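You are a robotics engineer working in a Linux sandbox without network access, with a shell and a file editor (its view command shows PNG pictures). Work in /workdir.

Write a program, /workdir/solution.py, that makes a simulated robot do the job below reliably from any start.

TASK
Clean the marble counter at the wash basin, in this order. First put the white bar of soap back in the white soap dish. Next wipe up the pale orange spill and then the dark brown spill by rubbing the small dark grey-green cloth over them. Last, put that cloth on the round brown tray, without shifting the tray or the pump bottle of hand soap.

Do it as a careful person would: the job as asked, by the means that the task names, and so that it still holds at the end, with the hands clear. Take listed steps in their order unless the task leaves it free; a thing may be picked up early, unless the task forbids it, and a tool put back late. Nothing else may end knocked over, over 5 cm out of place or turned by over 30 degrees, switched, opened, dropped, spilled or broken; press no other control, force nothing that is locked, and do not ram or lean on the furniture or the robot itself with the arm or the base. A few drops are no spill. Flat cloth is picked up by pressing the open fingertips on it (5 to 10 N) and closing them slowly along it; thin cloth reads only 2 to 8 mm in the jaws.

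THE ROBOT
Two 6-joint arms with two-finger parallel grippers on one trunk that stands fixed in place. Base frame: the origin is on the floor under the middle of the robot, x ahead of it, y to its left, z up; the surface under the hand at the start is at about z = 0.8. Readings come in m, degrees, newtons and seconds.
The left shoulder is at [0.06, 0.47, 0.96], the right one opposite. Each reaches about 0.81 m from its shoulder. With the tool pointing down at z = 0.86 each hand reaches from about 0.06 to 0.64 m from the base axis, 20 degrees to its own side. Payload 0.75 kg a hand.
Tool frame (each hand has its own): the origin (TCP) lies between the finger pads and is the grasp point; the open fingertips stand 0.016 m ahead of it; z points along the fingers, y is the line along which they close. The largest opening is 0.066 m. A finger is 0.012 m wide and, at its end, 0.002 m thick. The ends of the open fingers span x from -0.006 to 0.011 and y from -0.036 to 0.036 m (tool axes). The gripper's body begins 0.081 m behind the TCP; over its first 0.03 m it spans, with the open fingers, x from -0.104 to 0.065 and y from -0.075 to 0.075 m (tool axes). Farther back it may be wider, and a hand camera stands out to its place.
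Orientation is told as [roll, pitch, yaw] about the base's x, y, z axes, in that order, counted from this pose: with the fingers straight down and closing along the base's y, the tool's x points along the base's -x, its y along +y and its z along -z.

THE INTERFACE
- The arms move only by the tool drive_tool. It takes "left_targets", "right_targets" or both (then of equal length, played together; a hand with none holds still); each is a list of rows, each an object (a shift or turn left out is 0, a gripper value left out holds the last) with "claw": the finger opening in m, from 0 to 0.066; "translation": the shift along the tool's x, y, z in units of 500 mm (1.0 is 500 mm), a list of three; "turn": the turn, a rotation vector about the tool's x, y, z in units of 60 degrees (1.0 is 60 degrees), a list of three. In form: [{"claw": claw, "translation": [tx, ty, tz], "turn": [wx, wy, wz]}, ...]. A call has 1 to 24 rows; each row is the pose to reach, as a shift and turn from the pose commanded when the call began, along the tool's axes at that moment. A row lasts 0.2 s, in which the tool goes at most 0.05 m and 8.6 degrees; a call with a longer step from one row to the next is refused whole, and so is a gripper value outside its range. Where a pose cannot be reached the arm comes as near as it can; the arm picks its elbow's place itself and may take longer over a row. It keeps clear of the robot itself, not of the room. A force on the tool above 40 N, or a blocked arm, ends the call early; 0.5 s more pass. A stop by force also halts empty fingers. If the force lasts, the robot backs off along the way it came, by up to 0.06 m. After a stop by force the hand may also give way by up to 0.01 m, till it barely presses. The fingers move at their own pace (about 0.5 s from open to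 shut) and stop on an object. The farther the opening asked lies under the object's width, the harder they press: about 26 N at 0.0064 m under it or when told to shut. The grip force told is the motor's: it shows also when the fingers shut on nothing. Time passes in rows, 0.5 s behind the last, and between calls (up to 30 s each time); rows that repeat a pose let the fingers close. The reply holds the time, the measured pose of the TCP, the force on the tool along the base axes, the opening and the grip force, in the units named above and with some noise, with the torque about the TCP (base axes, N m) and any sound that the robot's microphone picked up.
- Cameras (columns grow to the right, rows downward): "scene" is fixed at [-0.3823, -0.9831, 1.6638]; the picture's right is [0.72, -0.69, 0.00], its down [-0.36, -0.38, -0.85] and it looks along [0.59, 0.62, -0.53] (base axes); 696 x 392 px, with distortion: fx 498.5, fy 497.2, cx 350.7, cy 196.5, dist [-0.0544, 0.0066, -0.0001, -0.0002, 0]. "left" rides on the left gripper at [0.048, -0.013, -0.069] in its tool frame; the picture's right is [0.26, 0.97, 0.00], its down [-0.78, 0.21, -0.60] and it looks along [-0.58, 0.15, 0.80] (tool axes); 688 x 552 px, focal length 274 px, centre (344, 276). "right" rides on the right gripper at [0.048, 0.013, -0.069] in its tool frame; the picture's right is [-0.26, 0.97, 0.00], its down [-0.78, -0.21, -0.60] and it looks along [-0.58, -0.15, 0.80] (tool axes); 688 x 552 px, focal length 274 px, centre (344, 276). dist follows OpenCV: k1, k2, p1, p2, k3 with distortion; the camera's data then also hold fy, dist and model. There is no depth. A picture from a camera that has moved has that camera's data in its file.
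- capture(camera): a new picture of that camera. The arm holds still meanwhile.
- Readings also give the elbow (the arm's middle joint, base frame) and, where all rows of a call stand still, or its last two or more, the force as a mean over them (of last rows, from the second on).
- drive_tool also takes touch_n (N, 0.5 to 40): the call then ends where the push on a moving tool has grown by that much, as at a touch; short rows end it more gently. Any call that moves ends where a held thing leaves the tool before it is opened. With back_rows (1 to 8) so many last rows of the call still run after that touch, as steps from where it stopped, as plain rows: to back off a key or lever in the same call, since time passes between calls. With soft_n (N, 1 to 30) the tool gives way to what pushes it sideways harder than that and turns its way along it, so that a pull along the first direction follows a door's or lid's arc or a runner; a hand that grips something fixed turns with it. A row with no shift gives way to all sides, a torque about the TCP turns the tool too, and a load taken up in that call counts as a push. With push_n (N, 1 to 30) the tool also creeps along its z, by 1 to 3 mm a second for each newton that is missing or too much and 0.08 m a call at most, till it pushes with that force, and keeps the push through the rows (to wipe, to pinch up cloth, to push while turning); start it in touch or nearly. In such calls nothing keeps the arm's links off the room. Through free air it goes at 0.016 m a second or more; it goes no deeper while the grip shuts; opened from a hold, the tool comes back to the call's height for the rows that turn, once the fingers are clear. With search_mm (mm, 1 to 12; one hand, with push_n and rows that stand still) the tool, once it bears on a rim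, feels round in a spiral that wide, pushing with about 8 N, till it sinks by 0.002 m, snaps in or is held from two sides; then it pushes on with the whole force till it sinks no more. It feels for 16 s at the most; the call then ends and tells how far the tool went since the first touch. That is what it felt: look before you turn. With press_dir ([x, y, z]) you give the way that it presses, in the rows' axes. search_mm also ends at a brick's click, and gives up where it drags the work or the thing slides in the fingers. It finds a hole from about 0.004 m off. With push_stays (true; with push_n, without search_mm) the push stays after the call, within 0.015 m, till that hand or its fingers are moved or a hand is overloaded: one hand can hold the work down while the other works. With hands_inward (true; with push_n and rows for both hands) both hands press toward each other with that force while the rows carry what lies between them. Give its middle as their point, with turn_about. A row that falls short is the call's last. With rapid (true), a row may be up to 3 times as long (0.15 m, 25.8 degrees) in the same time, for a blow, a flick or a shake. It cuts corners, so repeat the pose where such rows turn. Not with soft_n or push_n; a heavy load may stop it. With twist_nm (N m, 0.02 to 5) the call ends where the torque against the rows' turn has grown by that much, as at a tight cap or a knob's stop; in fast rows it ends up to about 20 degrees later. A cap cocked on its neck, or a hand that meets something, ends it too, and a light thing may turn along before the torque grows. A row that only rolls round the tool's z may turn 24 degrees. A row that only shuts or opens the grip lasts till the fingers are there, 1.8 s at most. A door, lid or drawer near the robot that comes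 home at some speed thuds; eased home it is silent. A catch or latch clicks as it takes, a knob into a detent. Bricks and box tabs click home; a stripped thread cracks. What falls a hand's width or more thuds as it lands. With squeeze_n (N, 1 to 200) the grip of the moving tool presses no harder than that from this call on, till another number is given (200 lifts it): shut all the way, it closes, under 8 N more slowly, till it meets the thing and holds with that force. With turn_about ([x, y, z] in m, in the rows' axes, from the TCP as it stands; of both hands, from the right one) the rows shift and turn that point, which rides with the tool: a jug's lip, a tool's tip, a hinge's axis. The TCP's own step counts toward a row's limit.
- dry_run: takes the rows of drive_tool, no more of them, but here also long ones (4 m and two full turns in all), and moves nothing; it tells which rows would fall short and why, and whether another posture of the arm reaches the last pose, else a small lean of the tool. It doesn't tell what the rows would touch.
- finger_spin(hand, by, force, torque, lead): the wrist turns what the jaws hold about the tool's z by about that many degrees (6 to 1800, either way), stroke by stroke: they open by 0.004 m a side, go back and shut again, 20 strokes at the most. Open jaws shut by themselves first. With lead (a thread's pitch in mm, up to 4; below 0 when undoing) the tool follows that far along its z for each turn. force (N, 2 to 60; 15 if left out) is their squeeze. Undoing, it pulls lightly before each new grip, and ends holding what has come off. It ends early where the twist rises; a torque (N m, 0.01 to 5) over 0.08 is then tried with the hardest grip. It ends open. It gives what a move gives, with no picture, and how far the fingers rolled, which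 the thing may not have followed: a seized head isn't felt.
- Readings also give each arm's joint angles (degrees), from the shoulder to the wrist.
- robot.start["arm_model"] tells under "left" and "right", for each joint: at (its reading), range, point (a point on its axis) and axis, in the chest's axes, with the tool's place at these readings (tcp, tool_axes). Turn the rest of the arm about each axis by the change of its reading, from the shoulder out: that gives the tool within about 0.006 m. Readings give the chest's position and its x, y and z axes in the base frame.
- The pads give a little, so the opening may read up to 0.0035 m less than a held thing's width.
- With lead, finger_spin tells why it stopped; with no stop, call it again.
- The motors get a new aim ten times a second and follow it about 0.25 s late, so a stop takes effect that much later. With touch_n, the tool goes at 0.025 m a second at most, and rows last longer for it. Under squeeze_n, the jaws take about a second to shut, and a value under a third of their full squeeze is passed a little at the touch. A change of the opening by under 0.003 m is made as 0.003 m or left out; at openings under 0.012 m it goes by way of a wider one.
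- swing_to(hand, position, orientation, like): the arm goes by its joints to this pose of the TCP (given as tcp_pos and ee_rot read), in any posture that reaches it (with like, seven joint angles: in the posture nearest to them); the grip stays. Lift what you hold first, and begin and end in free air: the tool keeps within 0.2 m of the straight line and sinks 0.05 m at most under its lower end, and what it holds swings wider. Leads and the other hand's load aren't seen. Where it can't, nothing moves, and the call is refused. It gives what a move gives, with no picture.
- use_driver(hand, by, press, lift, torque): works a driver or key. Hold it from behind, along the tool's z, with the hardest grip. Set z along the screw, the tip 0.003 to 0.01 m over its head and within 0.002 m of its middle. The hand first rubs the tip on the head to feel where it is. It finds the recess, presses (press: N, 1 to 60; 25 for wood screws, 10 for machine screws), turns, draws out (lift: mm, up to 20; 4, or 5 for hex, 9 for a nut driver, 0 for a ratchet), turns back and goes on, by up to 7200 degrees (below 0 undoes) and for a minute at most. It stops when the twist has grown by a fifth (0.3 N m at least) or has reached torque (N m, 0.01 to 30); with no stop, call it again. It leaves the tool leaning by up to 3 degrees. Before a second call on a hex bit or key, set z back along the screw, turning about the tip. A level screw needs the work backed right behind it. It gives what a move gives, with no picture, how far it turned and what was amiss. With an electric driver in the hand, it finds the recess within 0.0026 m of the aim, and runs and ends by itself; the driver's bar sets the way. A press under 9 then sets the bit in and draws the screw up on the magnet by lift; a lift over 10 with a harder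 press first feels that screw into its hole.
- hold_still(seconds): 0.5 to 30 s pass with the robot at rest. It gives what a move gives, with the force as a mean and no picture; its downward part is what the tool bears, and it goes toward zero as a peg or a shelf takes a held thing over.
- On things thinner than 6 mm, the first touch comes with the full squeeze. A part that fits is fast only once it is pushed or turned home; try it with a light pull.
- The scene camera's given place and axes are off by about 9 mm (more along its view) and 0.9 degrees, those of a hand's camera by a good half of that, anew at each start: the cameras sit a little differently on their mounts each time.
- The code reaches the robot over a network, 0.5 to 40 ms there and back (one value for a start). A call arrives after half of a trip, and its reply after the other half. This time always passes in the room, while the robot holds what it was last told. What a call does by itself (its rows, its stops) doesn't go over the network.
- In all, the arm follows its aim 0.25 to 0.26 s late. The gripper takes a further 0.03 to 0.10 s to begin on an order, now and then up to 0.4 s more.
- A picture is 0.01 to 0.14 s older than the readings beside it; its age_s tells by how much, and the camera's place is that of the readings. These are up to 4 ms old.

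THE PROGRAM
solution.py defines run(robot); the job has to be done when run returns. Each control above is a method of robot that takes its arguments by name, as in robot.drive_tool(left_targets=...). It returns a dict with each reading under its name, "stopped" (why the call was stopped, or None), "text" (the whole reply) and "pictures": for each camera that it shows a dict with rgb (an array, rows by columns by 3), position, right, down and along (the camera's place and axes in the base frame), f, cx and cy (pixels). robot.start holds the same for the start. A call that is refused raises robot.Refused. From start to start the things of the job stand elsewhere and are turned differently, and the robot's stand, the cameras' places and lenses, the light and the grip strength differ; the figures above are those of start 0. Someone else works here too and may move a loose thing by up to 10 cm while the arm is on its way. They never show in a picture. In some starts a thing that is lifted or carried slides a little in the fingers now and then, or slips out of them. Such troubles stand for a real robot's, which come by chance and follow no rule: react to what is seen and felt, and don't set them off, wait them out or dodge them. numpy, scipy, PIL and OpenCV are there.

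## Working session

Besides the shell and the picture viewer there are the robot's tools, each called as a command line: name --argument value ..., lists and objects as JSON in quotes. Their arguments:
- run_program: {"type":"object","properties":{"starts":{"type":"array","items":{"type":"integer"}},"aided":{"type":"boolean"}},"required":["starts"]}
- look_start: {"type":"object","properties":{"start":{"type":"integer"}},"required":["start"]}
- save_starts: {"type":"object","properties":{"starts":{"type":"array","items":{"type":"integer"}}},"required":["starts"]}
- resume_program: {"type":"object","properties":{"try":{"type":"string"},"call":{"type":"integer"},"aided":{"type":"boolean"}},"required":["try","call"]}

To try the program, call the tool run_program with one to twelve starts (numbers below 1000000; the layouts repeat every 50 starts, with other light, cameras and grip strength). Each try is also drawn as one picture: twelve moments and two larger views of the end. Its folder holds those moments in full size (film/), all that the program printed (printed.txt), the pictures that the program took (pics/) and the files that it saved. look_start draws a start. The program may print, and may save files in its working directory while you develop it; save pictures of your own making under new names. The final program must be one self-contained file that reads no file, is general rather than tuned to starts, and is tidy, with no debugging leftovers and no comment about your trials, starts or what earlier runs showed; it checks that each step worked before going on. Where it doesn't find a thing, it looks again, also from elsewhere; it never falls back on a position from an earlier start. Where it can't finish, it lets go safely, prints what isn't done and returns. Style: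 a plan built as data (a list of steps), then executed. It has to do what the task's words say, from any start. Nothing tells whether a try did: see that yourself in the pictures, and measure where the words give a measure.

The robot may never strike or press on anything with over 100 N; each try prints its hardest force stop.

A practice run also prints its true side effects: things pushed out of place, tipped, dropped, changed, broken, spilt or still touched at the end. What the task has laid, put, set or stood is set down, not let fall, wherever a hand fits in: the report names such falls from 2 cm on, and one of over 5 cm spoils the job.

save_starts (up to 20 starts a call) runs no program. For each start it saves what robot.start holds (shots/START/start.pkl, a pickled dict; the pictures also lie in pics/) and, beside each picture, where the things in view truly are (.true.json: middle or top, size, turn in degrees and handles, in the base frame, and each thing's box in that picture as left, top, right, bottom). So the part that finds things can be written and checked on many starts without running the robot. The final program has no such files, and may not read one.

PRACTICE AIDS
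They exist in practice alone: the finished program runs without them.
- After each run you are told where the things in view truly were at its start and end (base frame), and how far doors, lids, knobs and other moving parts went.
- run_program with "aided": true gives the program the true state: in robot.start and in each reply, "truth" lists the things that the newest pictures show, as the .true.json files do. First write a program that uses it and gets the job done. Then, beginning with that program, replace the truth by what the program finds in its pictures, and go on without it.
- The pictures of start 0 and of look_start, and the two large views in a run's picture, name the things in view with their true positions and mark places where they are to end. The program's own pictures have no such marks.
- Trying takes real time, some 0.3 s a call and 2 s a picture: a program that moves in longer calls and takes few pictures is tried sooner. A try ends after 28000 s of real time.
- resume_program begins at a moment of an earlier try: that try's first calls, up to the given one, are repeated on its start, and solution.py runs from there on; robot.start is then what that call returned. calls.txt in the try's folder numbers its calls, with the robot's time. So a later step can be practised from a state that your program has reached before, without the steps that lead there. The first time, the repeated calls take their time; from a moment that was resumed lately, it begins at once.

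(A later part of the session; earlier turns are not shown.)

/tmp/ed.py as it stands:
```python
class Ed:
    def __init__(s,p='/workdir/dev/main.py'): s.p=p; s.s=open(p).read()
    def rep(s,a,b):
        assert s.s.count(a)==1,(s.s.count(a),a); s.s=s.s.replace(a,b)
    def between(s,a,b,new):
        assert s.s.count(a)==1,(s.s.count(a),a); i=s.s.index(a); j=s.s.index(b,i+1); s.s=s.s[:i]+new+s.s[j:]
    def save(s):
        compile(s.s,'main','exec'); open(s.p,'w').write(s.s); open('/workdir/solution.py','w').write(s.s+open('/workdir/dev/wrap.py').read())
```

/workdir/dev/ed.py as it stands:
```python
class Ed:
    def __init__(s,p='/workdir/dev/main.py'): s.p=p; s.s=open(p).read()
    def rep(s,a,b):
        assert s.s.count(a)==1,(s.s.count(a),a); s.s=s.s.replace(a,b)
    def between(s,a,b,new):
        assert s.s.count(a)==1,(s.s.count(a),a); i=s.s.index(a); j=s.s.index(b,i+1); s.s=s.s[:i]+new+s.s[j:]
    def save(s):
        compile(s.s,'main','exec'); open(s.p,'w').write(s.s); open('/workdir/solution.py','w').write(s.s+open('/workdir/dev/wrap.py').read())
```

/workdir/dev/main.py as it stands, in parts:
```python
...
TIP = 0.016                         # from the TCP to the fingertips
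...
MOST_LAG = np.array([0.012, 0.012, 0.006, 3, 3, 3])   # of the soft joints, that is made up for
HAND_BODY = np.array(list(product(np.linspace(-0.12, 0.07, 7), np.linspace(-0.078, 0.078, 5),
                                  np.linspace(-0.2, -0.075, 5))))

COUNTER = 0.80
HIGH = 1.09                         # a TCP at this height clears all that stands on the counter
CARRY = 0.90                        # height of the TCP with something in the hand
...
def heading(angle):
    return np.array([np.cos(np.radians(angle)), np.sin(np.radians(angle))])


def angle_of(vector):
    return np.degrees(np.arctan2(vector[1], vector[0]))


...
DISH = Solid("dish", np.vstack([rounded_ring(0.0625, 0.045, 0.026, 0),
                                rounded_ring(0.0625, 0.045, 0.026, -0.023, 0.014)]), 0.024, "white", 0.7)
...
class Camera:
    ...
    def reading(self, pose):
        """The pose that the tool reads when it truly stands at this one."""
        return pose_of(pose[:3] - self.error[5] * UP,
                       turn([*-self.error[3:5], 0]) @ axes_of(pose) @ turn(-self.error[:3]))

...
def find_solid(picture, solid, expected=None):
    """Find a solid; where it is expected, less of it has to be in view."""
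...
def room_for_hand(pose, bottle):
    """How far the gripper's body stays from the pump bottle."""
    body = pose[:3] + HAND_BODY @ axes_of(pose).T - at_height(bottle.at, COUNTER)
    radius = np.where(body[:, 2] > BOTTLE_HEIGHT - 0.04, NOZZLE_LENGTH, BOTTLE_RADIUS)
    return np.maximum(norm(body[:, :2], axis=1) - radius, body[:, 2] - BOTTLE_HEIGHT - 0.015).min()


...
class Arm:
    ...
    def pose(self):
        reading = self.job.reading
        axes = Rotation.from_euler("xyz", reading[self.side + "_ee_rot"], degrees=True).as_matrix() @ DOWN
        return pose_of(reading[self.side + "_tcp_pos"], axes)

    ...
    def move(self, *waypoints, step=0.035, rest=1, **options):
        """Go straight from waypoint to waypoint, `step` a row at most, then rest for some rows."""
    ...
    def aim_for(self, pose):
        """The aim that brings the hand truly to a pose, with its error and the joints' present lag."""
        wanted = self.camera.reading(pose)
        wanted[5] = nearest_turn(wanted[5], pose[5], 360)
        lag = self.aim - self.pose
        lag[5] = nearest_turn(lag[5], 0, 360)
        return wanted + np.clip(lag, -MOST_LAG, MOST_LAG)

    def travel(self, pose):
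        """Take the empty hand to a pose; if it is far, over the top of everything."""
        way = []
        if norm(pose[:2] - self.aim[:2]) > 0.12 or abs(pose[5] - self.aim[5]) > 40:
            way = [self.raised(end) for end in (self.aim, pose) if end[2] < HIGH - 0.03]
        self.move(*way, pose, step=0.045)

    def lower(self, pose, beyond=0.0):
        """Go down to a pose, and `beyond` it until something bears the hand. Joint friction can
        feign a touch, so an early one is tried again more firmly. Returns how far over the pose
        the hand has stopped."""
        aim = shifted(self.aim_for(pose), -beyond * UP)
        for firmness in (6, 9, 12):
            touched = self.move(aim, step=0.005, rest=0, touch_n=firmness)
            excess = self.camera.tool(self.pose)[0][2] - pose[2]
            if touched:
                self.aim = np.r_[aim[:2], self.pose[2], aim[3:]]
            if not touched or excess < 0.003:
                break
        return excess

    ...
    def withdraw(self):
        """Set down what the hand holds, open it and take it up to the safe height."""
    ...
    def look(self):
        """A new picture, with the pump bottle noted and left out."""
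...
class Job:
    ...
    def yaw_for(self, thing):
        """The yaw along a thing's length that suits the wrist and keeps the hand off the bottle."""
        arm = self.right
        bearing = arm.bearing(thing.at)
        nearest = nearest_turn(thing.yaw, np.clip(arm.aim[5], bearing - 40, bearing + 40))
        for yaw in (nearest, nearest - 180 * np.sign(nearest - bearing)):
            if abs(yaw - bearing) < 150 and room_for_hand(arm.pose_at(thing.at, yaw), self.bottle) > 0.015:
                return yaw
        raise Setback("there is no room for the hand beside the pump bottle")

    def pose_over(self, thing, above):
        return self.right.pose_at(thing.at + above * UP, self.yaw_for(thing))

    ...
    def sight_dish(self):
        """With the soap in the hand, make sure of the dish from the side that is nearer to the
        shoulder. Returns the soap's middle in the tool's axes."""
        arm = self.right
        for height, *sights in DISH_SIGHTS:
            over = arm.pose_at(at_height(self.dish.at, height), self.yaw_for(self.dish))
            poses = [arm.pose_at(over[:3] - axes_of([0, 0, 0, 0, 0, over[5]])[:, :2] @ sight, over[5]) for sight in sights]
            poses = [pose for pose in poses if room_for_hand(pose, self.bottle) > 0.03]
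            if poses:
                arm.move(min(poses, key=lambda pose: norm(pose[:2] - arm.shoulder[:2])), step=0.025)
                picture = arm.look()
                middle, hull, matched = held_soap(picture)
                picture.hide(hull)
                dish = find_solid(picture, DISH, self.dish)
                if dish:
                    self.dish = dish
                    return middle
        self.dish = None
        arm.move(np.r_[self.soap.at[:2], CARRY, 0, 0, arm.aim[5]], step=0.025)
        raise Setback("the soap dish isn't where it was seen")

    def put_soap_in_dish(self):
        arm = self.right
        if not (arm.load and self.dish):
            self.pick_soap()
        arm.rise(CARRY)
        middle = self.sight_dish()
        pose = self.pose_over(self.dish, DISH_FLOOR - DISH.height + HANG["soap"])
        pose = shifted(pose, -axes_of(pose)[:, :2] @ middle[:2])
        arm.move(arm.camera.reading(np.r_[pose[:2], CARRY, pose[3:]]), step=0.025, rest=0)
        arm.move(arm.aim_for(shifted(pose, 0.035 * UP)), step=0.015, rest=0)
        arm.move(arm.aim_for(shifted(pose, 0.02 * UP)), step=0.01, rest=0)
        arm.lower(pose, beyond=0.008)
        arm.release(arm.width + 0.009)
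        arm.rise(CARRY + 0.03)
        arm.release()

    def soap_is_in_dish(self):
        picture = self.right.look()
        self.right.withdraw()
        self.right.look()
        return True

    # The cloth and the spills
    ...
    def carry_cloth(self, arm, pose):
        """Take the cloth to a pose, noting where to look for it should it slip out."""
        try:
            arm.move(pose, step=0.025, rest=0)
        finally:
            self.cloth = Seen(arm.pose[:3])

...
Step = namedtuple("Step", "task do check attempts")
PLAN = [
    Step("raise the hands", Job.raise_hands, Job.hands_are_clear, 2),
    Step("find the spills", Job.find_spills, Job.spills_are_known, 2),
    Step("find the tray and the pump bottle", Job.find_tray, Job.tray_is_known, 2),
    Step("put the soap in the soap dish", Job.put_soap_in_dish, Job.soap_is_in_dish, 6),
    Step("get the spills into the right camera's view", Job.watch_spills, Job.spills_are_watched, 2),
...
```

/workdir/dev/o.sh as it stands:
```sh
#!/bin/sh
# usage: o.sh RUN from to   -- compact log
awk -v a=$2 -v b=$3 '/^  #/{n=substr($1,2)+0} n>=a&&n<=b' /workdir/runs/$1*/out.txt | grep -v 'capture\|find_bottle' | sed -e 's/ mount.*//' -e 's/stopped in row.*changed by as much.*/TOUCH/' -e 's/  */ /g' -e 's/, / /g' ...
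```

View /workdir/viz/a.png

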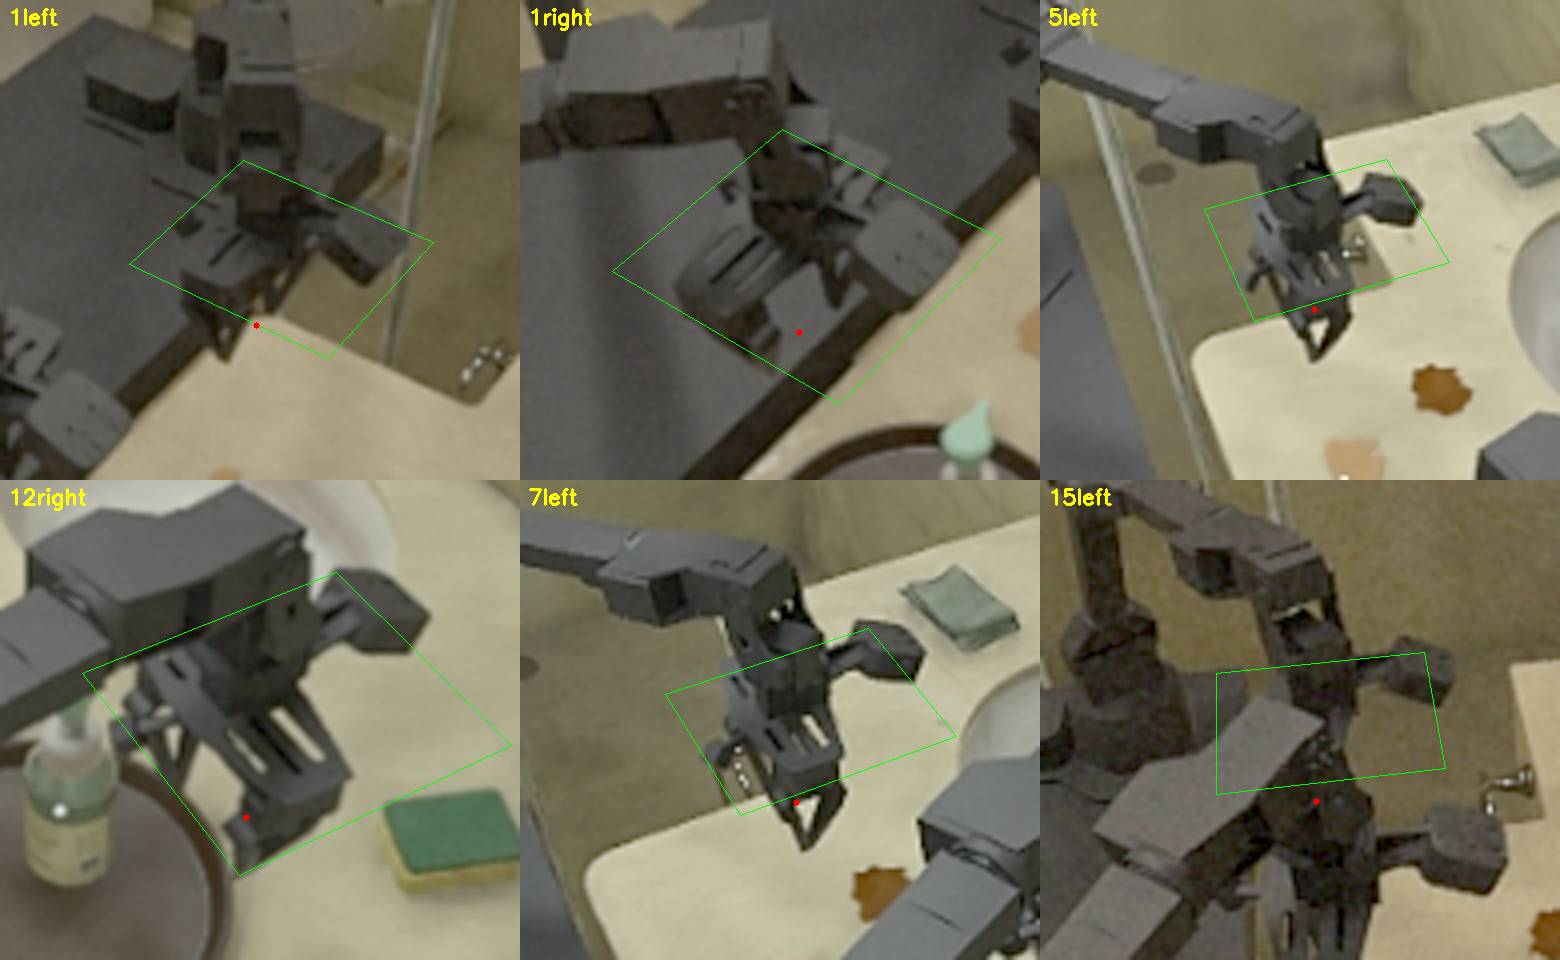

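```bash
cd /workdir; /tmp/py - <<'EOF'
from ed import Ed
e=Ed()
e.between("HAND_BODY =","\nCOUNTER = ",'''# The hand as boxes in the tool's axes: fingers, rail, camera brackets, wrist.
HAND_BOXES = [((-0.02, -0.04, -0.06), (0.02, 0.04, TIP)), ((-0.035, -0.078, -0.14), (0.035, 0.078, -0.06)),
              ((-0.125, -0.028, -0.15), (0.07, 0.028, -0.07)), ((-0.04, -0.04, -0.23), (0.04, 0.04, -0.14))]
HAND_BODY = np.array([point for box in HAND_BOXES for point in product(*np.linspace(*box, 5).T)])
''')
e.rep('''    def lower(self, pose''','''    def carry(self, pose):
        """Go to a pose at a low height, swerving round the pump bottle."""
        bottle = self.job.bottle
        way = np.linspace(self.aim, pose, 2 + int(norm(pose[:3] - self.aim[:3]) / 0.05))
        for waypoint in way[1:-1]:
            away = heading(angle_of(waypoint[:2] - bottle.at[:2]))
            while room_for_hand(waypoint, bottle) < 0.025:
                waypoint[:2] += 0.005 * away
        self.move(*way[1:], step=0.03)

    def lower(self, pose''')
e.rep("arm.move(min(poses, key=lambda pose: norm(pose[:2] - arm.shoulder[:2])), step=0.025)","arm.carry(min(poses, key=lambda pose: norm(pose[:2] - arm.shoulder[:2])))")
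e.rep("arm.move(np.r_[self.soap.at[:2], CARRY, 0, 0, arm.aim[5]], step=0.025)","arm.carry(np.r_[self.soap.at[:2], CARRY, 0, 0, arm.aim[5]])")
e.rep("arm.move(arm.camera.reading(np.r_[pose[:2], CARRY, pose[3:]]), step=0.025, rest=0)","arm.carry(arm.camera.reading(np.r_[pose[:2], CARRY, pose[3:]]))")
e.rep("            arm.move(pose, step=0.025, rest=0)\n","            arm.carry(pose)\n")
e.rep('''        self.right.withdraw()
        self.right.look()
        return True
''','''        arm = self.right
        find_solid(picture, DISH, self.dish)
        arm.travel(arm.aim_for(self.pose_over(self.dish, 0.17)))
        find_solid(arm.look(), DISH, self.dish)
        return True
''')
e.save()
EOF
cat > /tmp/x.py <<'EOF'

PLAN[:] = [PLAN[0], PLAN[2], PLAN[3]]
PARK = Step('p', lambda j: 0, lambda j: True, 1)
EOF
cat dev/main.py /tmp/x.py dev/wrap.py > solution.py
```

```text
(no output)
```

run_program --starts '[1,2,3,4,5,7,9,10]'

```text
start 1: the program ran to its end; ended at 40 s after 32 calls; force stops 0; side effects: none; picture: runs/009_start1/film.png
truly, at the start (base frame, m): bar of soap middle [0.319, -0.542, 0.815], turned -55.0 degrees; soap dish top [0.595, -0.465, 0.81], turned 89.0 degrees; cleaning cloth middle [0.695, 0.461, 0.81], its own corners [[0.642, 0.516, 0.818], [0.648, 0.525, 0.822], [0.726, 0.519, 0.803], [0.723, 0.514, 0.801]], 18% lying open; round tray top [0.38, -0.22, 0.804], turned -90.0 degrees; soap pump middle [0.419, -0.193, 0.98], slid to -0.0 (shut 0.0, open 0.012); pump collar middle [0.42, -0.195, 0.883], turned -90.0 degrees; hand soap bottle middle [0.42, -0.195, 0.871], turned -90.0 degrees; round tray middle [0.38, -0.22, 0.812], turned -90.0 degrees
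truly, at the end (base frame, m): bar of soap middle [0.592, -0.465, 0.824], turned -91.0 degrees; soap dish top [0.595, -0.465, 0.81], turned 89.0 degrees; cleaning cloth middle [0.695, 0.461, 0.81], its own corners [[0.642, 0.516, 0.818], [0.648, 0.525, 0.822], [0.726, 0.519, 0.803], [0.723, 0.514, 0.801]], 18% lying open; round tray top [0.38, -0.22, 0.804], turned -90.0 degrees; soap dish middle [0.595, -0.465, 0.812], turned 89.0 degrees; toothbrush middle [0.69, -0.52, 0.808], turned -82.0 degrees; sponge middle [0.67, -0.33, 0.816]; plastic cup middle [0.79, -0.5, 0.85], turned -90.0 degrees; nail brush middle [0.8, -0.34, 0.817], turned -75.0 degrees; soap pump middle [0.419, -0.193, 0.98], slid to -0.0 (shut 0.0, open 0.012); pump collar middle [0.42, -0.195, 0.883], turned -90.0 degrees; hand soap bottle middle [0.42, -0.195, 0.871], turned -90.0 degrees; round tray middle [0.38, -0.22, 0.812], turned -90.0 degrees; face cloth middle [0.635, -0.795, 0.804], its own corners [[0.482, -0.674, 0.805], [0.513, -0.931, 0.803], [0.772, -0.91, 0.805], [0.746, -0.656, 0.806]], 100% lying open
truly, parts that move: soap pump slides from 0 (shut) to 12 (open) mm: -0 at the start, -0 to -0 on the way, -0 at the end; right towel ring turns from 0 (shut) to 90 (open) degrees: 0 at the start, 0 to 0 on the way, 0 at the end
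The job is done.

start 2: the program ran to its end; ended at 50 s after 44 calls; force stops 0; side effects: none; picture: runs/009_start2/film.png
truly, at the start (base frame, m): bar of soap middle [0.257, -0.472, 0.815], turned -113.0 degrees; soap dish top [0.526, -0.501, 0.81], turned -130.0 degrees; cleaning cloth middle [0.695, 0.461, 0.81], its own corners [[0.642, 0.516, 0.818], [0.648, 0.525, 0.822], [0.726, 0.519, 0.803], [0.723, 0.514, 0.801]], 18% lying open; round tray top [0.38, -0.22, 0.804], turned -90.0 degrees; soap pump middle [0.419, -0.193, 0.98], slid to -0.0 (shut 0.0, open 0.012); pump collar middle [0.42, -0.195, 0.883], turned -90.0 degrees; hand soap bottle middle [0.42, -0.195, 0.871], turned -90.0 degrees; round tray middle [0.38, -0.22, 0.812], turned -90.0 degrees; soap dish middle [0.526, -0.501, 0.812], turned -130.0 degrees; sponge middle [0.67, -0.33, 0.816]
truly, at the end (base frame, m): bar of soap middle [0.514, -0.504, 0.824], turned -130.0 degrees; soap dish top [0.524, -0.5, 0.81], turned -130.0 degrees; cleaning cloth middle [0.695, 0.461, 0.81], its own corners [[0.642, 0.516, 0.818], [0.648, 0.525, 0.822], [0.726, 0.519, 0.803], [0.723, 0.514, 0.801]], 18% lying open; round tray top [0.38, -0.22, 0.804], turned -90.0 degrees; soap dish middle [0.524, -0.5, 0.812], turned -130.0 degrees; toothbrush middle [0.69, -0.52, 0.808], turned -82.0 degrees; sponge middle [0.67, -0.33, 0.816]; plastic cup middle [0.79, -0.5, 0.85], turned -90.0 degrees; soap pump middle [0.419, -0.193, 0.98], slid to -0.0 (shut 0.0, open 0.012); pump collar middle [0.42, -0.195, 0.883], turned -90.0 degrees; lid middle [0.81, -0.61, 0.848], turned -90.0 degrees; body butter jar middle [0.81, -0.61, 0.825], turned -90.0 degrees; hand soap bottle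 middle [0.42, -0.195, 0.871], turned -90.0 degrees; face cloth middle [0.635, -0.795, 0.804], its own corners [[0.482, -0.674, 0.805], [0.513, -0.931, 0.803], [0.772, -0.91, 0.805], [0.746, -0.656, 0.806]], 100% lying open; nail brush middle [0.8, -0.34, 0.817], turned -75.0 degrees; round tray middle [0.38, -0.22, 0.812], turned -90.0 degrees
truly, parts that move: soap pump slides from 0 (shut) to 12 (open) mm: -0 at the start, -0 to -0 on the way, -0 at the end
put the soap in the soap dish: the soap isn't where it was seen
The job is done.

start 3: the program ran to its end; ended at 53 s after 45 calls; force stops 0; side effects: none; picture: runs/009_start3/film.png
truly, at the start (base frame, m): bar of soap middle [0.376, -0.45, 0.815], turned -153.0 degrees; soap dish top [0.545, -0.524, 0.81], turned 84.0 degrees; cleaning cloth middle [0.744, 0.461, 0.81], its own corners [[0.692, 0.517, 0.818], [0.698, 0.525, 0.822], [0.776, 0.52, 0.803], [0.773, 0.514, 0.801]], 18% lying open; round tray top [0.43, -0.22, 0.804], turned -90.0 degrees; soap pump middle [0.469, -0.193, 0.98], slid to -0.0 (shut 0.0, open 0.012); pump collar middle [0.47, -0.195, 0.883], turned -90.0 degrees; hand soap bottle middle [0.47, -0.195, 0.871], turned -90.0 degrees; round tray middle [0.43, -0.22, 0.812], turned -90.0 degrees; soap dish middle [0.545, -0.524, 0.812], turned 84.0 degrees; sponge middle [0.72, -0.33, 0.816]
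truly, at the end (base frame, m): bar of soap middle [0.547, -0.526, 0.824], turned -97.0 degrees; soap dish top [0.545, -0.524, 0.81], turned 84.0 degrees; cleaning cloth middle [0.744, 0.461, 0.81], its own corners [[0.692, 0.517, 0.818], [0.698, 0.525, 0.822], [0.776, 0.52, 0.803], [0.773, 0.514, 0.801]], 18% lying open; round tray top [0.43, -0.22, 0.804], turned -90.0 degrees; soap dish middle [0.545, -0.524, 0.812], turned 84.0 degrees; toothbrush middle [0.74, -0.52, 0.808], turned -82.0 degrees; sponge middle [0.72, -0.33, 0.816]; plastic cup middle [0.84, -0.5, 0.85], turned -90.0 degrees; soap pump middle [0.469, -0.193, 0.98], slid to -0.0 (shut 0.0, open 0.012); lid middle [0.86, -0.61, 0.848], turned -90.0 degrees; pump collar middle [0.47, -0.195, 0.883], turned -90.0 degrees; face cloth middle [0.685, -0.795, 0.804], its own corners [[0.533, -0.674, 0.805], [0.563, -0.931, 0.803], [0.823, -0.909, 0.805], [0.796, -0.656, 0.806]], 100% lying open; body butter jar middle [0.86, -0.61, 0.825], turned -90.0 degrees; hand soap bottle middle [0.47, -0.195, 0.871], turned -90.0 degrees; round tray middle [0.43, -0.22, 0.812], turned -90.0 degrees; nail brush middle [0.85, -0.34, 0.817], turned -75.0 degrees
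truly, parts that move: soap pump slides from 0 (shut) to 12 (open) mm: -0 at the start, -0 to -0 on the way, -0 at the end; right towel ring turns from 0 (shut) to 90 (open) degrees: 0 at the start, 0 to 0 on the way, 0 at the end
put the soap in the soap dish: the soap isn't where it was seen
The job is done.

start 4: the program ran to its end; ended at 43 s after 38 calls; force stops 0; side effects: none; picture: runs/009_start4/film.png
truly, at the start (base frame, m): bar of soap middle [0.428, -0.496, 0.815], turned -159.0 degrees; soap dish top [0.593, -0.461, 0.81], turned -90.0 degrees; cleaning cloth middle [0.745, 0.461, 0.81], its own corners [[0.692, 0.516, 0.818], [0.698, 0.525, 0.822], [0.776, 0.519, 0.803], [0.773, 0.514, 0.801]], 18% lying open; round tray top [0.43, -0.22, 0.804], turned -90.0 degrees; soap pump middle [0.469, -0.193, 0.98], slid to -0.0 (shut 0.0, open 0.012); pump collar middle [0.47, -0.195, 0.883], turned -90.0 degrees; hand soap bottle middle [0.47, -0.195, 0.871], turned -90.0 degrees; round tray middle [0.43, -0.22, 0.812], turned -90.0 degrees
truly, at the end (base frame, m): bar of soap middle [0.585, -0.467, 0.824], turned -91.0 degrees; soap dish top [0.589, -0.461, 0.81], turned -91.0 degrees; cleaning cloth middle [0.745, 0.461, 0.81], its own corners [[0.692, 0.516, 0.818], [0.698, 0.525, 0.822], [0.776, 0.519, 0.803], [0.773, 0.514, 0.801]], 18% lying open; round tray top [0.43, -0.22, 0.804], turned -90.0 degrees; soap dish middle [0.589, -0.461, 0.812], turned -91.0 degrees; toothbrush middle [0.74, -0.52, 0.808], turned -82.0 degrees; sponge middle [0.72, -0.33, 0.816]; plastic cup middle [0.84, -0.5, 0.85], turned -90.0 degrees; soap pump middle [0.469, -0.193, 0.98], slid to -0.0 (shut 0.0, open 0.012); pump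 collar middle [0.47, -0.195, 0.883], turned -90.0 degrees; hand soap bottle middle [0.47, -0.195, 0.871], turned -90.0 degrees; nail brush middle [0.85, -0.34, 0.817], turned -75.0 degrees; round tray middle [0.43, -0.22, 0.812], turned -90.0 degrees; body butter jar middle [0.86, -0.61, 0.825], turned -90.0 degrees; face cloth middle [0.685, -0.795, 0.804], its own corners [[0.532, -0.674, 0.805], [0.563, -0.931, 0.803], [0.822, -0.91, 0.805], [0.796, -0.656, 0.806]], 100% lying open
truly, parts that move: soap pump slides from 0 (shut) to 12 (open) mm: -0 at the start, -0 to -0 on the way, -0 at the end; right towel ring turns from 0 (shut) to 90 (open) degrees: 0 at the start, 0 to 0 on the way, 0 at the end
The job is done.

start 5: the program ran to its end; ended at 56 s after 47 calls; force stops 0; side effects: none; picture: runs/009_start5/film.png
truly, at the start (base frame, m): bar of soap middle [0.337, -0.558, 0.815], turned 30.0 degrees; soap dish top [0.657, -0.472, 0.81], turned -94.0 degrees; cleaning cloth middle [0.744, 0.461, 0.81], its own corners [[0.692, 0.517, 0.818], [0.698, 0.525, 0.822], [0.776, 0.52, 0.803], [0.773, 0.514, 0.801]], 18% lying open; round tray top [0.43, -0.22, 0.804], turned -90.0 degrees; soap pump middle [0.469, -0.193, 0.98], slid to -0.0 (shut 0.0, open 0.012); pump collar middle [0.47, -0.195, 0.883], turned -90.0 degrees; hand soap bottle middle [0.47, -0.195, 0.871], turned -90.0 degrees; round tray middle [0.43, -0.22, 0.812], turned -90.0 degrees; soap dish middle [0.657, -0.472, 0.812], turned -94.0 degrees; sponge middle [0.72, -0.33, 0.816]; toothbrush middle [0.74, -0.52, 0.808], turned -82.0 degrees
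truly, at the end (base frame, m): bar of soap middle [0.664, -0.472, 0.824], turned 88.0 degrees; soap dish top [0.659, -0.472, 0.81], turned -94.0 degrees; cleaning cloth middle [0.744, 0.461, 0.81], its own corners [[0.692, 0.517, 0.818], [0.698, 0.525, 0.822], [0.776, 0.52, 0.803], [0.773, 0.514, 0.801]], 18% lying open; round tray top [0.43, -0.22, 0.804], turned -90.0 degrees; soap dish middle [0.659, -0.472, 0.812], turned -94.0 degrees; toothbrush middle [0.74, -0.52, 0.808], turned -82.0 degrees; plastic cup middle [0.84, -0.5, 0.85], turned -90.0 degrees; lid middle [0.86, -0.61, 0.848], turned -90.0 degrees; nail brush middle [0.85, -0.34, 0.817], turned -75.0 degrees; body butter jar middle [0.86, -0.61, 0.825], turned -90.0 degrees; plastic cup middle [0.965, -0.485, 0.85], turned -90.0 degrees; soap pump middle [0.469, -0.193, 0.98], slid to -0.0 (shut 0.0, open 0.012); pump collar middle [0.47, -0.195, 0.883], turned -90.0 degrees; hand soap bottle middle [0.47, -0.195, 0.871], turned -90.0 degrees; face cloth middle [0.685, -0.795, 0.804], its own corners [[0.533, -0.674, 0.805], [0.563, -0.931, 0.803], [0.823, -0.909, 0.805], [0.796, -0.656, 0.806]], 100% lying open; toothpaste tube middle [0.99, -0.59, 0.882], turned -80.0 degrees
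truly, parts that move: soap pump slides from 0 (shut) to 12 (open) mm: -0 at the start, -0 to -0 on the way, -0 at the end; second drawer unit drawer slides from 0 (shut) to 333 (open) mm: 0 at the start, 0 to 0 on the way, 0 at the end; right towel ring turns from 0 (shut) to 90 (open) degrees: 0 at the start, 0 to 0 on the way, 0 at the end
put the soap in the soap dish: the soap isn't where it was seen
The job is done.

start 7: the program ran to its end; ended at 36 s after 34 calls; force stops 0; side effects: none; picture: runs/009_start7/film.png
truly, at the start (base frame, m): bar of soap middle [0.416, -0.507, 0.815], turned 94.0 degrees; soap dish top [0.556, -0.608, 0.81], turned -52.0 degrees; cleaning cloth middle [0.695, 0.411, 0.81], its own corners [[0.642, 0.466, 0.818], [0.648, 0.475, 0.822], [0.726, 0.469, 0.803], [0.723, 0.464, 0.801]], 18% lying open; round tray top [0.38, -0.27, 0.804], turned -90.0 degrees; soap pump middle [0.419, -0.243, 0.98], slid to -0.0 (shut 0.0, open 0.012); pump collar middle [0.42, -0.245, 0.883], turned -90.0 degrees; hand soap bottle middle [0.42, -0.245, 0.871], turned -90.0 degrees; round tray middle [0.38, -0.27, 0.812], turned -90.0 degrees; sponge middle [0.67, -0.38, 0.816]; soap dish middle [0.556, -0.608, 0.812], turned -52.0 degrees; toothbrush middle [0.69, -0.57, 0.808], turned -82.0 degrees
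truly, at the end (base frame, m): bar of soap middle [0.556, -0.608, 0.824], turned 128.0 degrees; soap dish top [0.556, -0.608, 0.81], turned -52.0 degrees; cleaning cloth middle [0.695, 0.411, 0.81], its own corners [[0.642, 0.466, 0.818], [0.648, 0.475, 0.822], [0.726, 0.469, 0.803], [0.723, 0.464, 0.801]], 18% lying open; round tray top [0.38, -0.27, 0.804], turned -90.0 degrees; soap dish middle [0.556, -0.608, 0.812], turned -52.0 degrees; toothbrush middle [0.69, -0.57, 0.808], turned -82.0 degrees; plastic cup middle [0.79, -0.55, 0.85], turned -90.0 degrees; lid middle [0.81, -0.66, 0.848], turned -90.0 degrees; body butter jar middle [0.81, -0.66, 0.825], turned -90.0 degrees; face cloth middle [0.635, -0.845, 0.804], its own corners [[0.482, -0.724, 0.805], [0.513, -0.981, 0.803], [0.772, -0.96, 0.805], [0.746, -0.706, 0.806]], 100% lying open; sponge middle [0.67, -0.38, 0.816]; soap pump middle [0.419, -0.243, 0.98], slid to -0.0 (shut 0.0, open 0.012); nail brush middle [0.8, -0.39, 0.817], turned -75.0 degrees; pump collar middle [0.42, -0.245, 0.883], turned -90.0 degrees; plastic cup middle [0.915, -0.535, 0.85], turned -90.0 degrees; lid middle [0.93, -0.74, 1.001], turned -100.0 degrees
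truly, parts that move: soap pump slides from 0 (shut) to 12 (open) mm: -0 at the start, -0 to -0 on the way, -0 at the end; second drawer unit drawer slides from 0 (shut) to 333 (open) mm: 0 at the start, 0 to 0 on the way, 0 at the end
The job is done.

start 9: the program ran to its end; ended at 35 s after 32 calls; force stops 0; side effects: none; picture: runs/009_start9/film.png
truly, at the start (base frame, m): bar of soap middle [0.297, -0.562, 0.815], turned 39.0 degrees; soap dish top [0.511, -0.519, 0.81], turned -142.0 degrees; cleaning cloth middle [0.695, 0.411, 0.81], its own corners [[0.642, 0.466, 0.818], [0.648, 0.475, 0.822], [0.726, 0.469, 0.803], [0.723, 0.464, 0.801]], 18% lying open; round tray top [0.38, -0.27, 0.804], turned -90.0 degrees; soap pump middle [0.419, -0.243, 0.98], slid to -0.0 (shut 0.0, open 0.012); pump collar middle [0.42, -0.245, 0.883], turned -90.0 degrees; hand soap bottle middle [0.42, -0.245, 0.871], turned -90.0 degrees; round tray middle [0.38, -0.27, 0.812], turned -90.0 degrees; soap dish middle [0.511, -0.519, 0.812], turned -142.0 degrees; sponge middle [0.67, -0.38, 0.816]
truly, at the end (base frame, m): bar of soap middle [0.51, -0.518, 0.824], turned 37.0 degrees; soap dish top [0.511, -0.519, 0.81], turned -142.0 degrees; cleaning cloth middle [0.695, 0.411, 0.81], its own corners [[0.642, 0.466, 0.818], [0.648, 0.475, 0.822], [0.726, 0.469, 0.803], [0.723, 0.464, 0.801]], 18% lying open; round tray top [0.38, -0.27, 0.804], turned -90.0 degrees; soap dish middle [0.511, -0.519, 0.812], turned -142.0 degrees; toothbrush middle [0.69, -0.57, 0.808], turned -82.0 degrees; sponge middle [0.67, -0.38, 0.816]; soap pump middle [0.419, -0.243, 0.98], slid to -0.0 (shut 0.0, open 0.012); pump collar middle [0.42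, -0.245, 0.883], turned -90.0 degrees; plastic cup middle [0.79, -0.55, 0.85], turned -90.0 degrees; hand soap bottle middle [0.42, -0.245, 0.871], turned -90.0 degrees; round tray middle [0.38, -0.27, 0.812], turned -90.0 degrees; lid middle [0.81, -0.66, 0.848], turned -90.0 degrees; nail brush middle [0.8, -0.39, 0.817], turned -75.0 degrees; body butter jar middle [0.81, -0.66, 0.825], turned -90.0 degrees; face cloth middle [0.635, -0.845, 0.804], its own corners [[0.482, -0.724, 0.805], [0.513, -0.981, 0.803], [0.772, -0.96, 0.805], [0.746, -0.706, 0.806]], 100% lying open
truly, parts that move: soap pump slides from 0 (shut) to 12 (open) mm: -0 at the start, -0 to -0 on the way, -0 at the end; right towel ring turns from 0 (shut) to 90 (open) degrees: 0 at the start, 0 to 0 on the way, 0 at the end
The job is done.

start 10: the program ran to its end; ended at 36 s after 32 calls; force stops 0; side effects: none; picture: runs/009_start10/film.png
truly, at the start (base frame, m): bar of soap middle [0.395, -0.386, 0.815], turned -67.0 degrees; soap dish top [0.526, -0.491, 0.81], turned -61.0 degrees; cleaning cloth middle [0.695, 0.511, 0.81], its own corners [[0.642, 0.566, 0.818], [0.648, 0.575, 0.822], [0.726, 0.569, 0.803], [0.723, 0.564, 0.801]], 18% lying open; round tray top [0.38, -0.17, 0.804], turned -90.0 degrees; soap pump middle [0.419, -0.143, 0.98], slid to -0.0 (shut 0.0, open 0.012); pump collar middle [0.42, -0.145, 0.883], turned -90.0 degrees; hand soap bottle middle [0.42, -0.145, 0.871], turned -90.0 degrees; round tray middle [0.38, -0.17, 0.812], turned -90.0 degrees
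truly, at the end (base frame, m): bar of soap middle [0.527, -0.488, 0.824], turned -56.0 degrees; soap dish top [0.53, -0.489, 0.81], turned -62.0 degrees; cleaning cloth middle [0.695, 0.511, 0.81], its own corners [[0.642, 0.566, 0.818], [0.648, 0.575, 0.822], [0.726, 0.569, 0.803], [0.723, 0.564, 0.801]], 18% lying open; round tray top [0.38, -0.17, 0.804], turned -90.0 degrees; soap dish middle [0.53, -0.489, 0.812], turned -62.0 degrees; toothbrush middle [0.69, -0.47, 0.808], turned -82.0 degrees; soap pump middle [0.419, -0.143, 0.98], slid to -0.0 (shut 0.0, open 0.012); plastic cup middle [0.79, -0.45, 0.85], turned -90.0 degrees; sponge middle [0.67, -0.28, 0.816]; pump collar middle [0.42, -0.145, 0.883], turned -90.0 degrees; lid middle [0.81, -0.56, 0.848], turned -90.0 degrees; face cloth middle [0.635, -0.745, 0.804], its own corners [[0.482, -0.624, 0.805], [0.513, -0.881, 0.803], [0.772, -0.86, 0.805], [0.746, -0.606, 0.806]], 100% lying open; body butter jar middle [0.81, -0.56, 0.825], turned -90.0 degrees; hand soap bottle middle [0.42, -0.145, 0.871], turned -90.0 degrees; top drawer unit drawer middle [0.382, -0.413, 0.657], slid to 0.0 (shut 0.0, open 0.333); nail brush middle [0.8, -0.29, 0.817], turned -75.0 degrees
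truly, parts that move: soap pump slides from 0 (shut) to 12 (open) mm: -0 at the start, -0 to -0 on the way, -0 at the end; top drawer unit drawer slides from 0 (shut) to 333 (open) mm: 0 at the start, 0 to 0 on the way, 0 at the end; second drawer unit drawer slides from 0 (shut) to 333 (open) mm: 0 at the start, 0 to 0 on the way, 0 at the end
The job is done.
```

```bash
cd /workdir; ls -ld --time-style=full-iso runs/009*/log.pkl | cut -c30-; nproc; uptime
```

```text
2401 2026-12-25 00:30:02.156588610 +0000 runs/009_start1/log.pkl
5292 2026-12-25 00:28:44.869721732 +0000 runs/009_start10/log.pkl
7007 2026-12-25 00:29:15.924590686 +0000 runs/009_start2/log.pkl
0895 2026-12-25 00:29:18.332590578 +0000 runs/009_start3/log.pkl
2558 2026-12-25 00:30:16.044587986 +0000 runs/009_start4/log.pkl
5874 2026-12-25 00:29:34.220589865 +0000 runs/009_start5/log.pkl
5838 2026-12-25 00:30:03.376588555 +0000 runs/009_start7/log.pkl
3536 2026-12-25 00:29:56.118945995 +0000 runs/009_start9/log.pkl
2
 00:30:27 up  1:36,  0 users,  load average: 0.14, 0.09, 0.03
```

```bash
cd /workdir; for s in 2 3 5; do echo == $s; dev/o.sh 009_start$s/../009_start$s 5 99 | cut -c1-120; done 2>&1 | grep -v "^ #.*drive r [0-9]* \[.*w 0.066 $" 
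```

```text
== 2
 find_solid dish [ 0.5159 -0.48 0.824 ] 51.1 err [0. 0. 0. 0. 0. 0.]
 find_solid soap [ 0.2457 -0.4579 0.815 ] 69.7 err [0. 0. 0. 0. 0. 0.]
 find_solid dish [ 0.5247 -0.4907 0.824 ] 50.8 err [ 0.8 -1.5 1.6 -0.1 -0. 0.2]
 find_solid dish [ 0.5257 -0.497 0.824 ] 49.1 err [ 1.4 -1.3 1.7 -0.5 -0.2 0.9]
 find_solid soap [ 0.2538 -0.4594 0.815 ] 65.4 err [ 0.5 -1. 2.6 -0.5 -0.4 0.5]
 find_solid soap [ 0.2546 -0.4663 0.815 ] 64.1 err [ 0.7 -0.8 2.3 -1. -0.6 0.1]
 find_solid soap None
>>> put the soap in the soap dish: the soap isnt where it was seen
 find_solid dish [ 0.5241 -0.4959 0.824 ] 48.9 err [ 0.7 -0.8 2.4 -1. -0.6 0.4]
 find_solid soap [ 0.2599 -0.5348 0.815 ] 71.9 err [ 0.6 -0.8 2.4 -1. -0.6 0.4]
 find_solid dish [ 0.5259 -0.495 0.824 ] 48.7 err [ 0.4 -0.7 2.1 -1.4 -0.7 0.8]
 find_solid dish [ 0.5252 -0.4988 0.824 ] 48.4 err [ 0.4 -0.5 2.2 -1.7 -0.9 1.1]
 find_solid soap [ 0.2671 -0.5311 0.815 ] 69.5 err [ 0.2 -0.5 2.3 -1.8 -0.9 0.1]
 find_solid soap [ 0.2648 -0.5355 0.815 ] 68.8 err [ 0. -0.6 2.2 -2. -1. -0.8]
 find_solid soap [ 0.2637 -0.5387 0.815 ] 68.5 err [-0.2 -0.4 2.1 -2.5 -1.1 -0.9]
 #30 t34.1 drive r 6 {touch_n: 6} [0.2638 -0.5382 0.826] [1.3 -1.8 70.5] F [2.1 0.8 6.1] w 0.066 
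 #31 t35.4 drive r 3 [0.2637 -0.5383 0.8256] [1.3 -1.8 70.4] F [-0.6 0.2 11.3] w 0.0537 
 #32 t36.5 drive r 3 [0.2582 -0.537 0.8925] [3.2 -2.0 70.4] F [1.5 0.9 -10.9] w 0.0537 
 #33 t39.3 drive r 11 [0.4493 -0.3923 0.9007] [0.3 -0.2 48.4] F [-14.0 -4.3 -1.7] w 0.0537 
 held_soap [ 0.0008 -0.0003 0.0145] (400 3) 0.7429
 find_solid dish [ 0.5176 -0.5051 0.824 ] 48.4 err [-0.4 -0.3 1.6 -3.3 -1. -1.8]
 #35 t41.4 drive r 7 [0.515 -0.5021 0.9014] [2.8 -2.1 49.8] F [-17.1 2.8 -2.5] w 0.0531 
 #36 t42.5 drive r 3 [0.5222 -0.5047 0.875] [2.5 -1.6 49.9] F [-0.8 0.3 4.2] w 0.0531 
 #37 t43.4 drive r 2 [0.5189 -0.5048 0.857] [2.3 -1.6 49.8] F [2.6 1.0 4.8] w 0.0531 
 #38 t45.3 drive r 6 {touch_n: 6} [0.5176 -0.5046 0.8365] [2.5 -1.4 49.7] F [-8.1 0.3 -1.3] w 0.0531 TOUCH
 #39 t46.6 drive r 3 [0.5155 -0.5038 0.8369] [3.2 -1.2 50.2] F [-12.7 2.4 -1.8] w 0.0621 
 #40 t47.9 drive r 4 [0.5141 -0.5045 0.9164] [4.8 -0.4 50.3] F [-0.3 1.4 -8.7] w 0.0621 
 find_solid dish [ 0.5225 -0.5007 0.824 ] 49.2 err [-0.4 -0.3 1.5 -3.4 -0.9 -2. ]
 find_solid dish [ 0.5223 -0.5004 0.824 ] 50.1 err [-0.4 -0.3 1.4 -3.7 -1. -2.5]
>>> The job is done.
== 3
 #5 t5.8 drive r 7 [0.3777 -0.4718 1.0913] [0.9 14.6 0.2] F [-16.2 0.9 -9.4] w 0.0659 
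 find_solid dish [ 0.5381 -0.4909 0.824 ] 84.6 err [0. 0. 0. 0. 0. 0.]
 find_solid soap [ 0.3712 -0.4194 0.815 ] 28.0 err [0. 0. 0. 0. 0. 0.]
 #7 t10.1 drive r 17 [0.5411 -0.4875 0.9967] [0.0 0.0 84.3] F [4.1 -0.1 7.2] w 0.0659 
 find_solid dish [ 0.5463 -0.5075 0.824 ] 84.6 err [ 1.8 -1.3 1.9 -0.1 -0. 0.2]
 #9 t11.4 drive r 3 [0.5501 -0.5027 0.9242] [1.9 1.2 86.7] F [4.3 1.0 6.8] w 0.0659 
 find_solid dish [ 0.5448 -0.5175 0.824 ] 82.1 err [ 1.5 -0.8 3.1 -0.8 -0.2 1.6]
 #11 t15.3 drive r 16 [0.3685 -0.4235 0.974] [1.9 0.4 31.2] F [2.9 -0.9 6.9] w 0.0659 
 find_solid soap [ 0.3754 -0.442 0.815 ] 23.5 err [ 2.7 -1.1 1.9 -0.9 -0. 1.5]
 #13 t16.7 drive r 3 [0.377 -0.4409 0.9002] [3.4 0.7 25.8] F [2.4 0.1 6.8] w 0.0659 
 find_solid soap [ 0.3772 -0.4475 0.815 ] 23.8 err [ 3.5 -1.2 1.2 -1.4 -0.2 1.3]
 #15 t17.8 drive r 2 [0.3786 -0.4474 0.8618] [5.0 0.5 24.7] F [2.9 1.9 7.2] w 0.0659 
 find_solid soap None
>>> put the soap in the soap dish: the soap isnt where it was seen
 #17 t20.1 drive r 8 [0.3756 -0.4509 1.0826] [5.9 2.3 24.9] F [0.3 0.6 -8.0] w 0.0659 
 #18 t21.6 drive r 5 [0.3796 -0.4688 1.0917] [0.9 14.6 0.5] F [-14.6 2.0 -10.4] w 0.0659 
 find_solid dish [ 0.5489 -0.5167 0.824 ] 84.8 err [ 3.2 -1.1 1.1 -1.6 -0.2 1.6]
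 find_solid soap [ 0.3827 -0.514 0.815 ] 25.7 err [ 3.2 -1.1 1.2 -1.6 -0.2 1.6]
 #20 t25.9 drive r 17 [0.55 -0.5169 0.9962] [3.7 -0.4 85.4] F [6.0 0.7 7.5] w 0.0659 
 find_solid dish [ 0.5506 -0.5145 0.824 ] 84.0 err [ 2.5 -1. 1. -2.2 -0.1 2. ]
 #22 t27.2 drive r 3 [0.5514 -0.5147 0.9223] [2.4 -0.9 85.3] F [4.5 0.1 7.2] w 0.0659 
 find_solid dish [ 0.5472 -0.5209 0.824 ] 83.2 err [ 1.9 -0.6 1.6 -2.9 -0.3 3.4]
 #24 t31.3 drive r 17 [0.3832 -0.5149 0.9704] [4.8 -0.9 27.3] F [2.6 0.0 8.1] w 0.0659 
 find_solid soap [ 0.3861 -0.5136 0.815 ] 23.4 err [ 1.9 -0.6 1.6 -2.9 -0.4 2.7]
 #26 t32.6 drive r 3 [0.3855 -0.5128 0.9016] [4.9 -0.2 25.4] F [2.2 -1.4 7.0] w 0.0659 
 find_solid soap [ 0.3832 -0.5166 0.815 ] 22.6 err [ 1.9 -0.6 1.5 -3.1 -0.4 2.4]
 #28 t33.7 drive r 2 [0.3859 -0.5122 0.8605] [4.8 -0.5 24.1] F [2.9 -0.1 6.4] w 0.0659 
 find_solid soap [ 0.382 -0.5186 0.815 ] 22.1 err [ 1.9 -0.6 1.3 -3.4 -0.3 2.6]
 #30 t34.8 drive r 2 [0.3811 -0.5188 0.8481] [4.9 -0.2 23.3] F [3.8 -0.1 7.0] w 0.0659 
 #31 t36.5 drive r 6 {touch_n: 6} [0.3827 -0.521 0.8215] [5.4 -0.5 23.3] F [3.2 -0.8 5.6] w 0.0659 
 #32 t37.8 drive r 3 [0.3827 -0.5208 0.821] [5.4 -0.6 23.4] F [4.0 -0.5 10.4] w 0.0533 
 #33 t38.9 drive r 3 [0.3764 -0.5215 0.8886] [6.7 0.9 23.5] F [-0.4 1.0 -10.2] w 0.0533 
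 #34 t41.6 drive r 11 [0.4223 -0.4756 0.9] [0.5 -0.7 82.6] F [-13.7 -0.5 -0.4] w 0.0533 
 held_soap [-0.0008 -0.001 0.008 ] (400 3) 0.5444
 find_solid dish [ 0.548 -0.5261 0.824 ] 82.1 err [ 2.4 -0.9 0.2 -4. -0. 1.9]
 #36 t43.8 drive r 7 [0.5425 -0.5231 0.8975] [2.8 -3.5 82.2] F [-20.6 3.4 -3.5] w 0.0533 
 #37 t44.9 drive r 3 [0.5476 -0.5273 0.8685] [3.3 -3.5 82.2] F [-14.3 2.2 1.5] w 0.0533 
 #38 t45.8 drive r 2 [0.5512 -0.5291 0.8545] [2.5 -2.9 82.3] F [3.7 -0.8 4.9] w 0.0533 
 #39 t47.9 drive r 7 {touch_n: 6} [0.5463 -0.5262 0.8309] [3.2 -2.7 82.4] F [-17.4 2.6 -2.0] w 0.0533 TOUCH
 #40 t49.0 drive r 3 [0.546 -0.5264 0.8314] [3.3 -2.6 82.4] F [-15.5 1.7 -2.1] w 0.0625 
 #41 t50.3 drive r 4 [0.5445 -0.5263 0.9148] [5.2 -2.6 82.0] F [-1.7 -0.6 -8.3] w 0.0625 
 #42 t51.4 drive r 3 [0.5446 -0.5264 0.916] [5.2 -2.6 82.0] F [-0.7 1.3 -8.2] w 0.0659 
 find_solid dish [ 0.5483 -0.5225 0.824 ] 83.7 err [ 2.3 -0.9 0.1 -4.2 -0. 1.9]
 #44 t52.7 drive r 3 [0.5522 -0.5276 0.9844] [2.9 -3.3 82.2] F [-2.1 0.6 -9.9] w 0.0659 
 find_solid dish [ 0.5495 -0.5221 0.824 ] 84.7 err [ 2.1 -0.9 -0. -4.6 0.1 2.2]
>>> The job is done.
== 5
 find_solid tray [ 0.4517 -0.2559 0.824 ] 1.0 err [0. 0. 0. 0. 0. 0.]
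 find_solid dish [ 0.6535 -0.5289 0.824 ] 83.9 err [0. 0. 0. 0. 0. 0.]
 find_solid soap [ 0.3268 -0.606 0.815 ] 29.6 err [0. 0. 0. 0. 0. 0.]
 find_solid dish [ 0.648 -0.4942 0.824 ] 83.7 err [-2.1 0.8 -4.2 0.1 -0.1 -0.3]
 find_solid dish [ 0.651 -0.4827 0.824 ] 88.7 err [-2.1 0.6 -4.7 0.7 -0. -1. ]
 find_solid soap [ 0.3135 -0.5717 0.815 ] 34.2 err [-3.5 0.9 -3.8 0.8 -0.1 -0.7]
 find_solid soap [ 0.3206 -0.5755 0.815 ] 35.0 err [-4.5 1.4 -2.9 0.7 -0.1 0.4]
 find_solid soap None
>>> put the soap in the soap dish: the soap isnt where it was seen
 find_solid dish None
 find_solid soap [ 0.2813 -0.6528 0.815 ] 31.7 err [-4.5 1.4 -2.8 0.7 -0.1 0.4]
 find_solid dish [ 0.6546 -0.4834 0.824 ] 86.4 err [ 0.3 -0.4 -6. 1.5 0.5 -1.8]
 find_solid dish [ 0.6537 -0.4754 0.824 ] 90.2 err [ 0.2 -0.6 -6. 2.5 0.9 0.7]
 find_solid soap [ 0.2801 -0.6553 0.815 ] 38.1 err [-0.1 -0.5 -5.8 2.8 0.9 1.1]
 find_solid soap [ 0.2888 -0.6486 0.815 ] 40.3 err [-0.2 -0.4 -5.5 3.3 0.7 1.8]
 find_solid soap [ 0.292 -0.6456 0.815 ] 38.8 err [-0.5 -0.1 -5.1 4. 0.3 3.6]
 #33 t39.0 drive r 6 {touch_n: 6} [0.2952 -0.6457 0.8228] [2.9 -1.8 -146.7] F [0.7 -2.6 6.6] w 0.066 
 #34 t40.4 drive r 3 [0.2954 -0.6457 0.8219] [3.1 -1.7 -146.7] F [-0.3 -0.5 6.3] w 0.053 
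 #35 t41.5 drive r 3 [0.2887 -0.6412 0.8907] [1.2 -2.6 -146.4] F [1.1 1.4 -9.8] w 0.053 
 #36 t45.0 drive r 15 [0.5564 -0.4366 0.9016] [0.0 0.4 -90.0] F [-15.7 -1.5 -1.9] w 0.053 
 held_soap [ 0.0032 -0.0015 0.009 ] (400 3) 0.8577
 find_solid dish [ 0.6615 -0.4651 0.824 ] 90.8 err [-0.7 -0.1 -4.5 5. 0. 4.4]
 #38 t47.1 drive r 7 [0.6615 -0.4663 0.8968] [9.7 -3.4 -93.2] F [-29.6 -0.2 -5.0] w 0.053 
 #39 t48.2 drive r 3 [0.6653 -0.47 0.8693] [10.0 -4.3 -94.0] F [4.4 -0.3 4.6] w 0.053 
 #40 t49.1 drive r 2 [0.6642 -0.4701 0.8496] [9.6 -4.5 -93.9] F [2.2 -0.5 4.8] w 0.053 
 #41 t50.9 drive r 6 {touch_n: 6} [0.6634 -0.4691 0.831] [9.4 -4.5 -93.8] F [-14.1 -0.8 -1.7] w 0.0528 TOUCH
 #42 t52.1 drive r 3 [0.6631 -0.4689 0.8313] [9.3 -4.5 -93.8] F [-17.0 0.0 -1.4] w 0.062 
 #43 t53.5 drive r 4 [0.6626 -0.4682 0.9162] [8.2 -4.6 -93.7] F [-5.4 0.4 -6.8] w 0.062 
 find_solid dish [ 0.6606 -0.4697 0.824 ] 87.7 err [-0.4 0.1 -4.6 5.5 -0.1 6.3]
 find_solid dish [ 0.6611 -0.4695 0.824 ] 88.5 err [-0.1 0. -4.8 5.7 0.1 6.9]
>>> The job is done.
```

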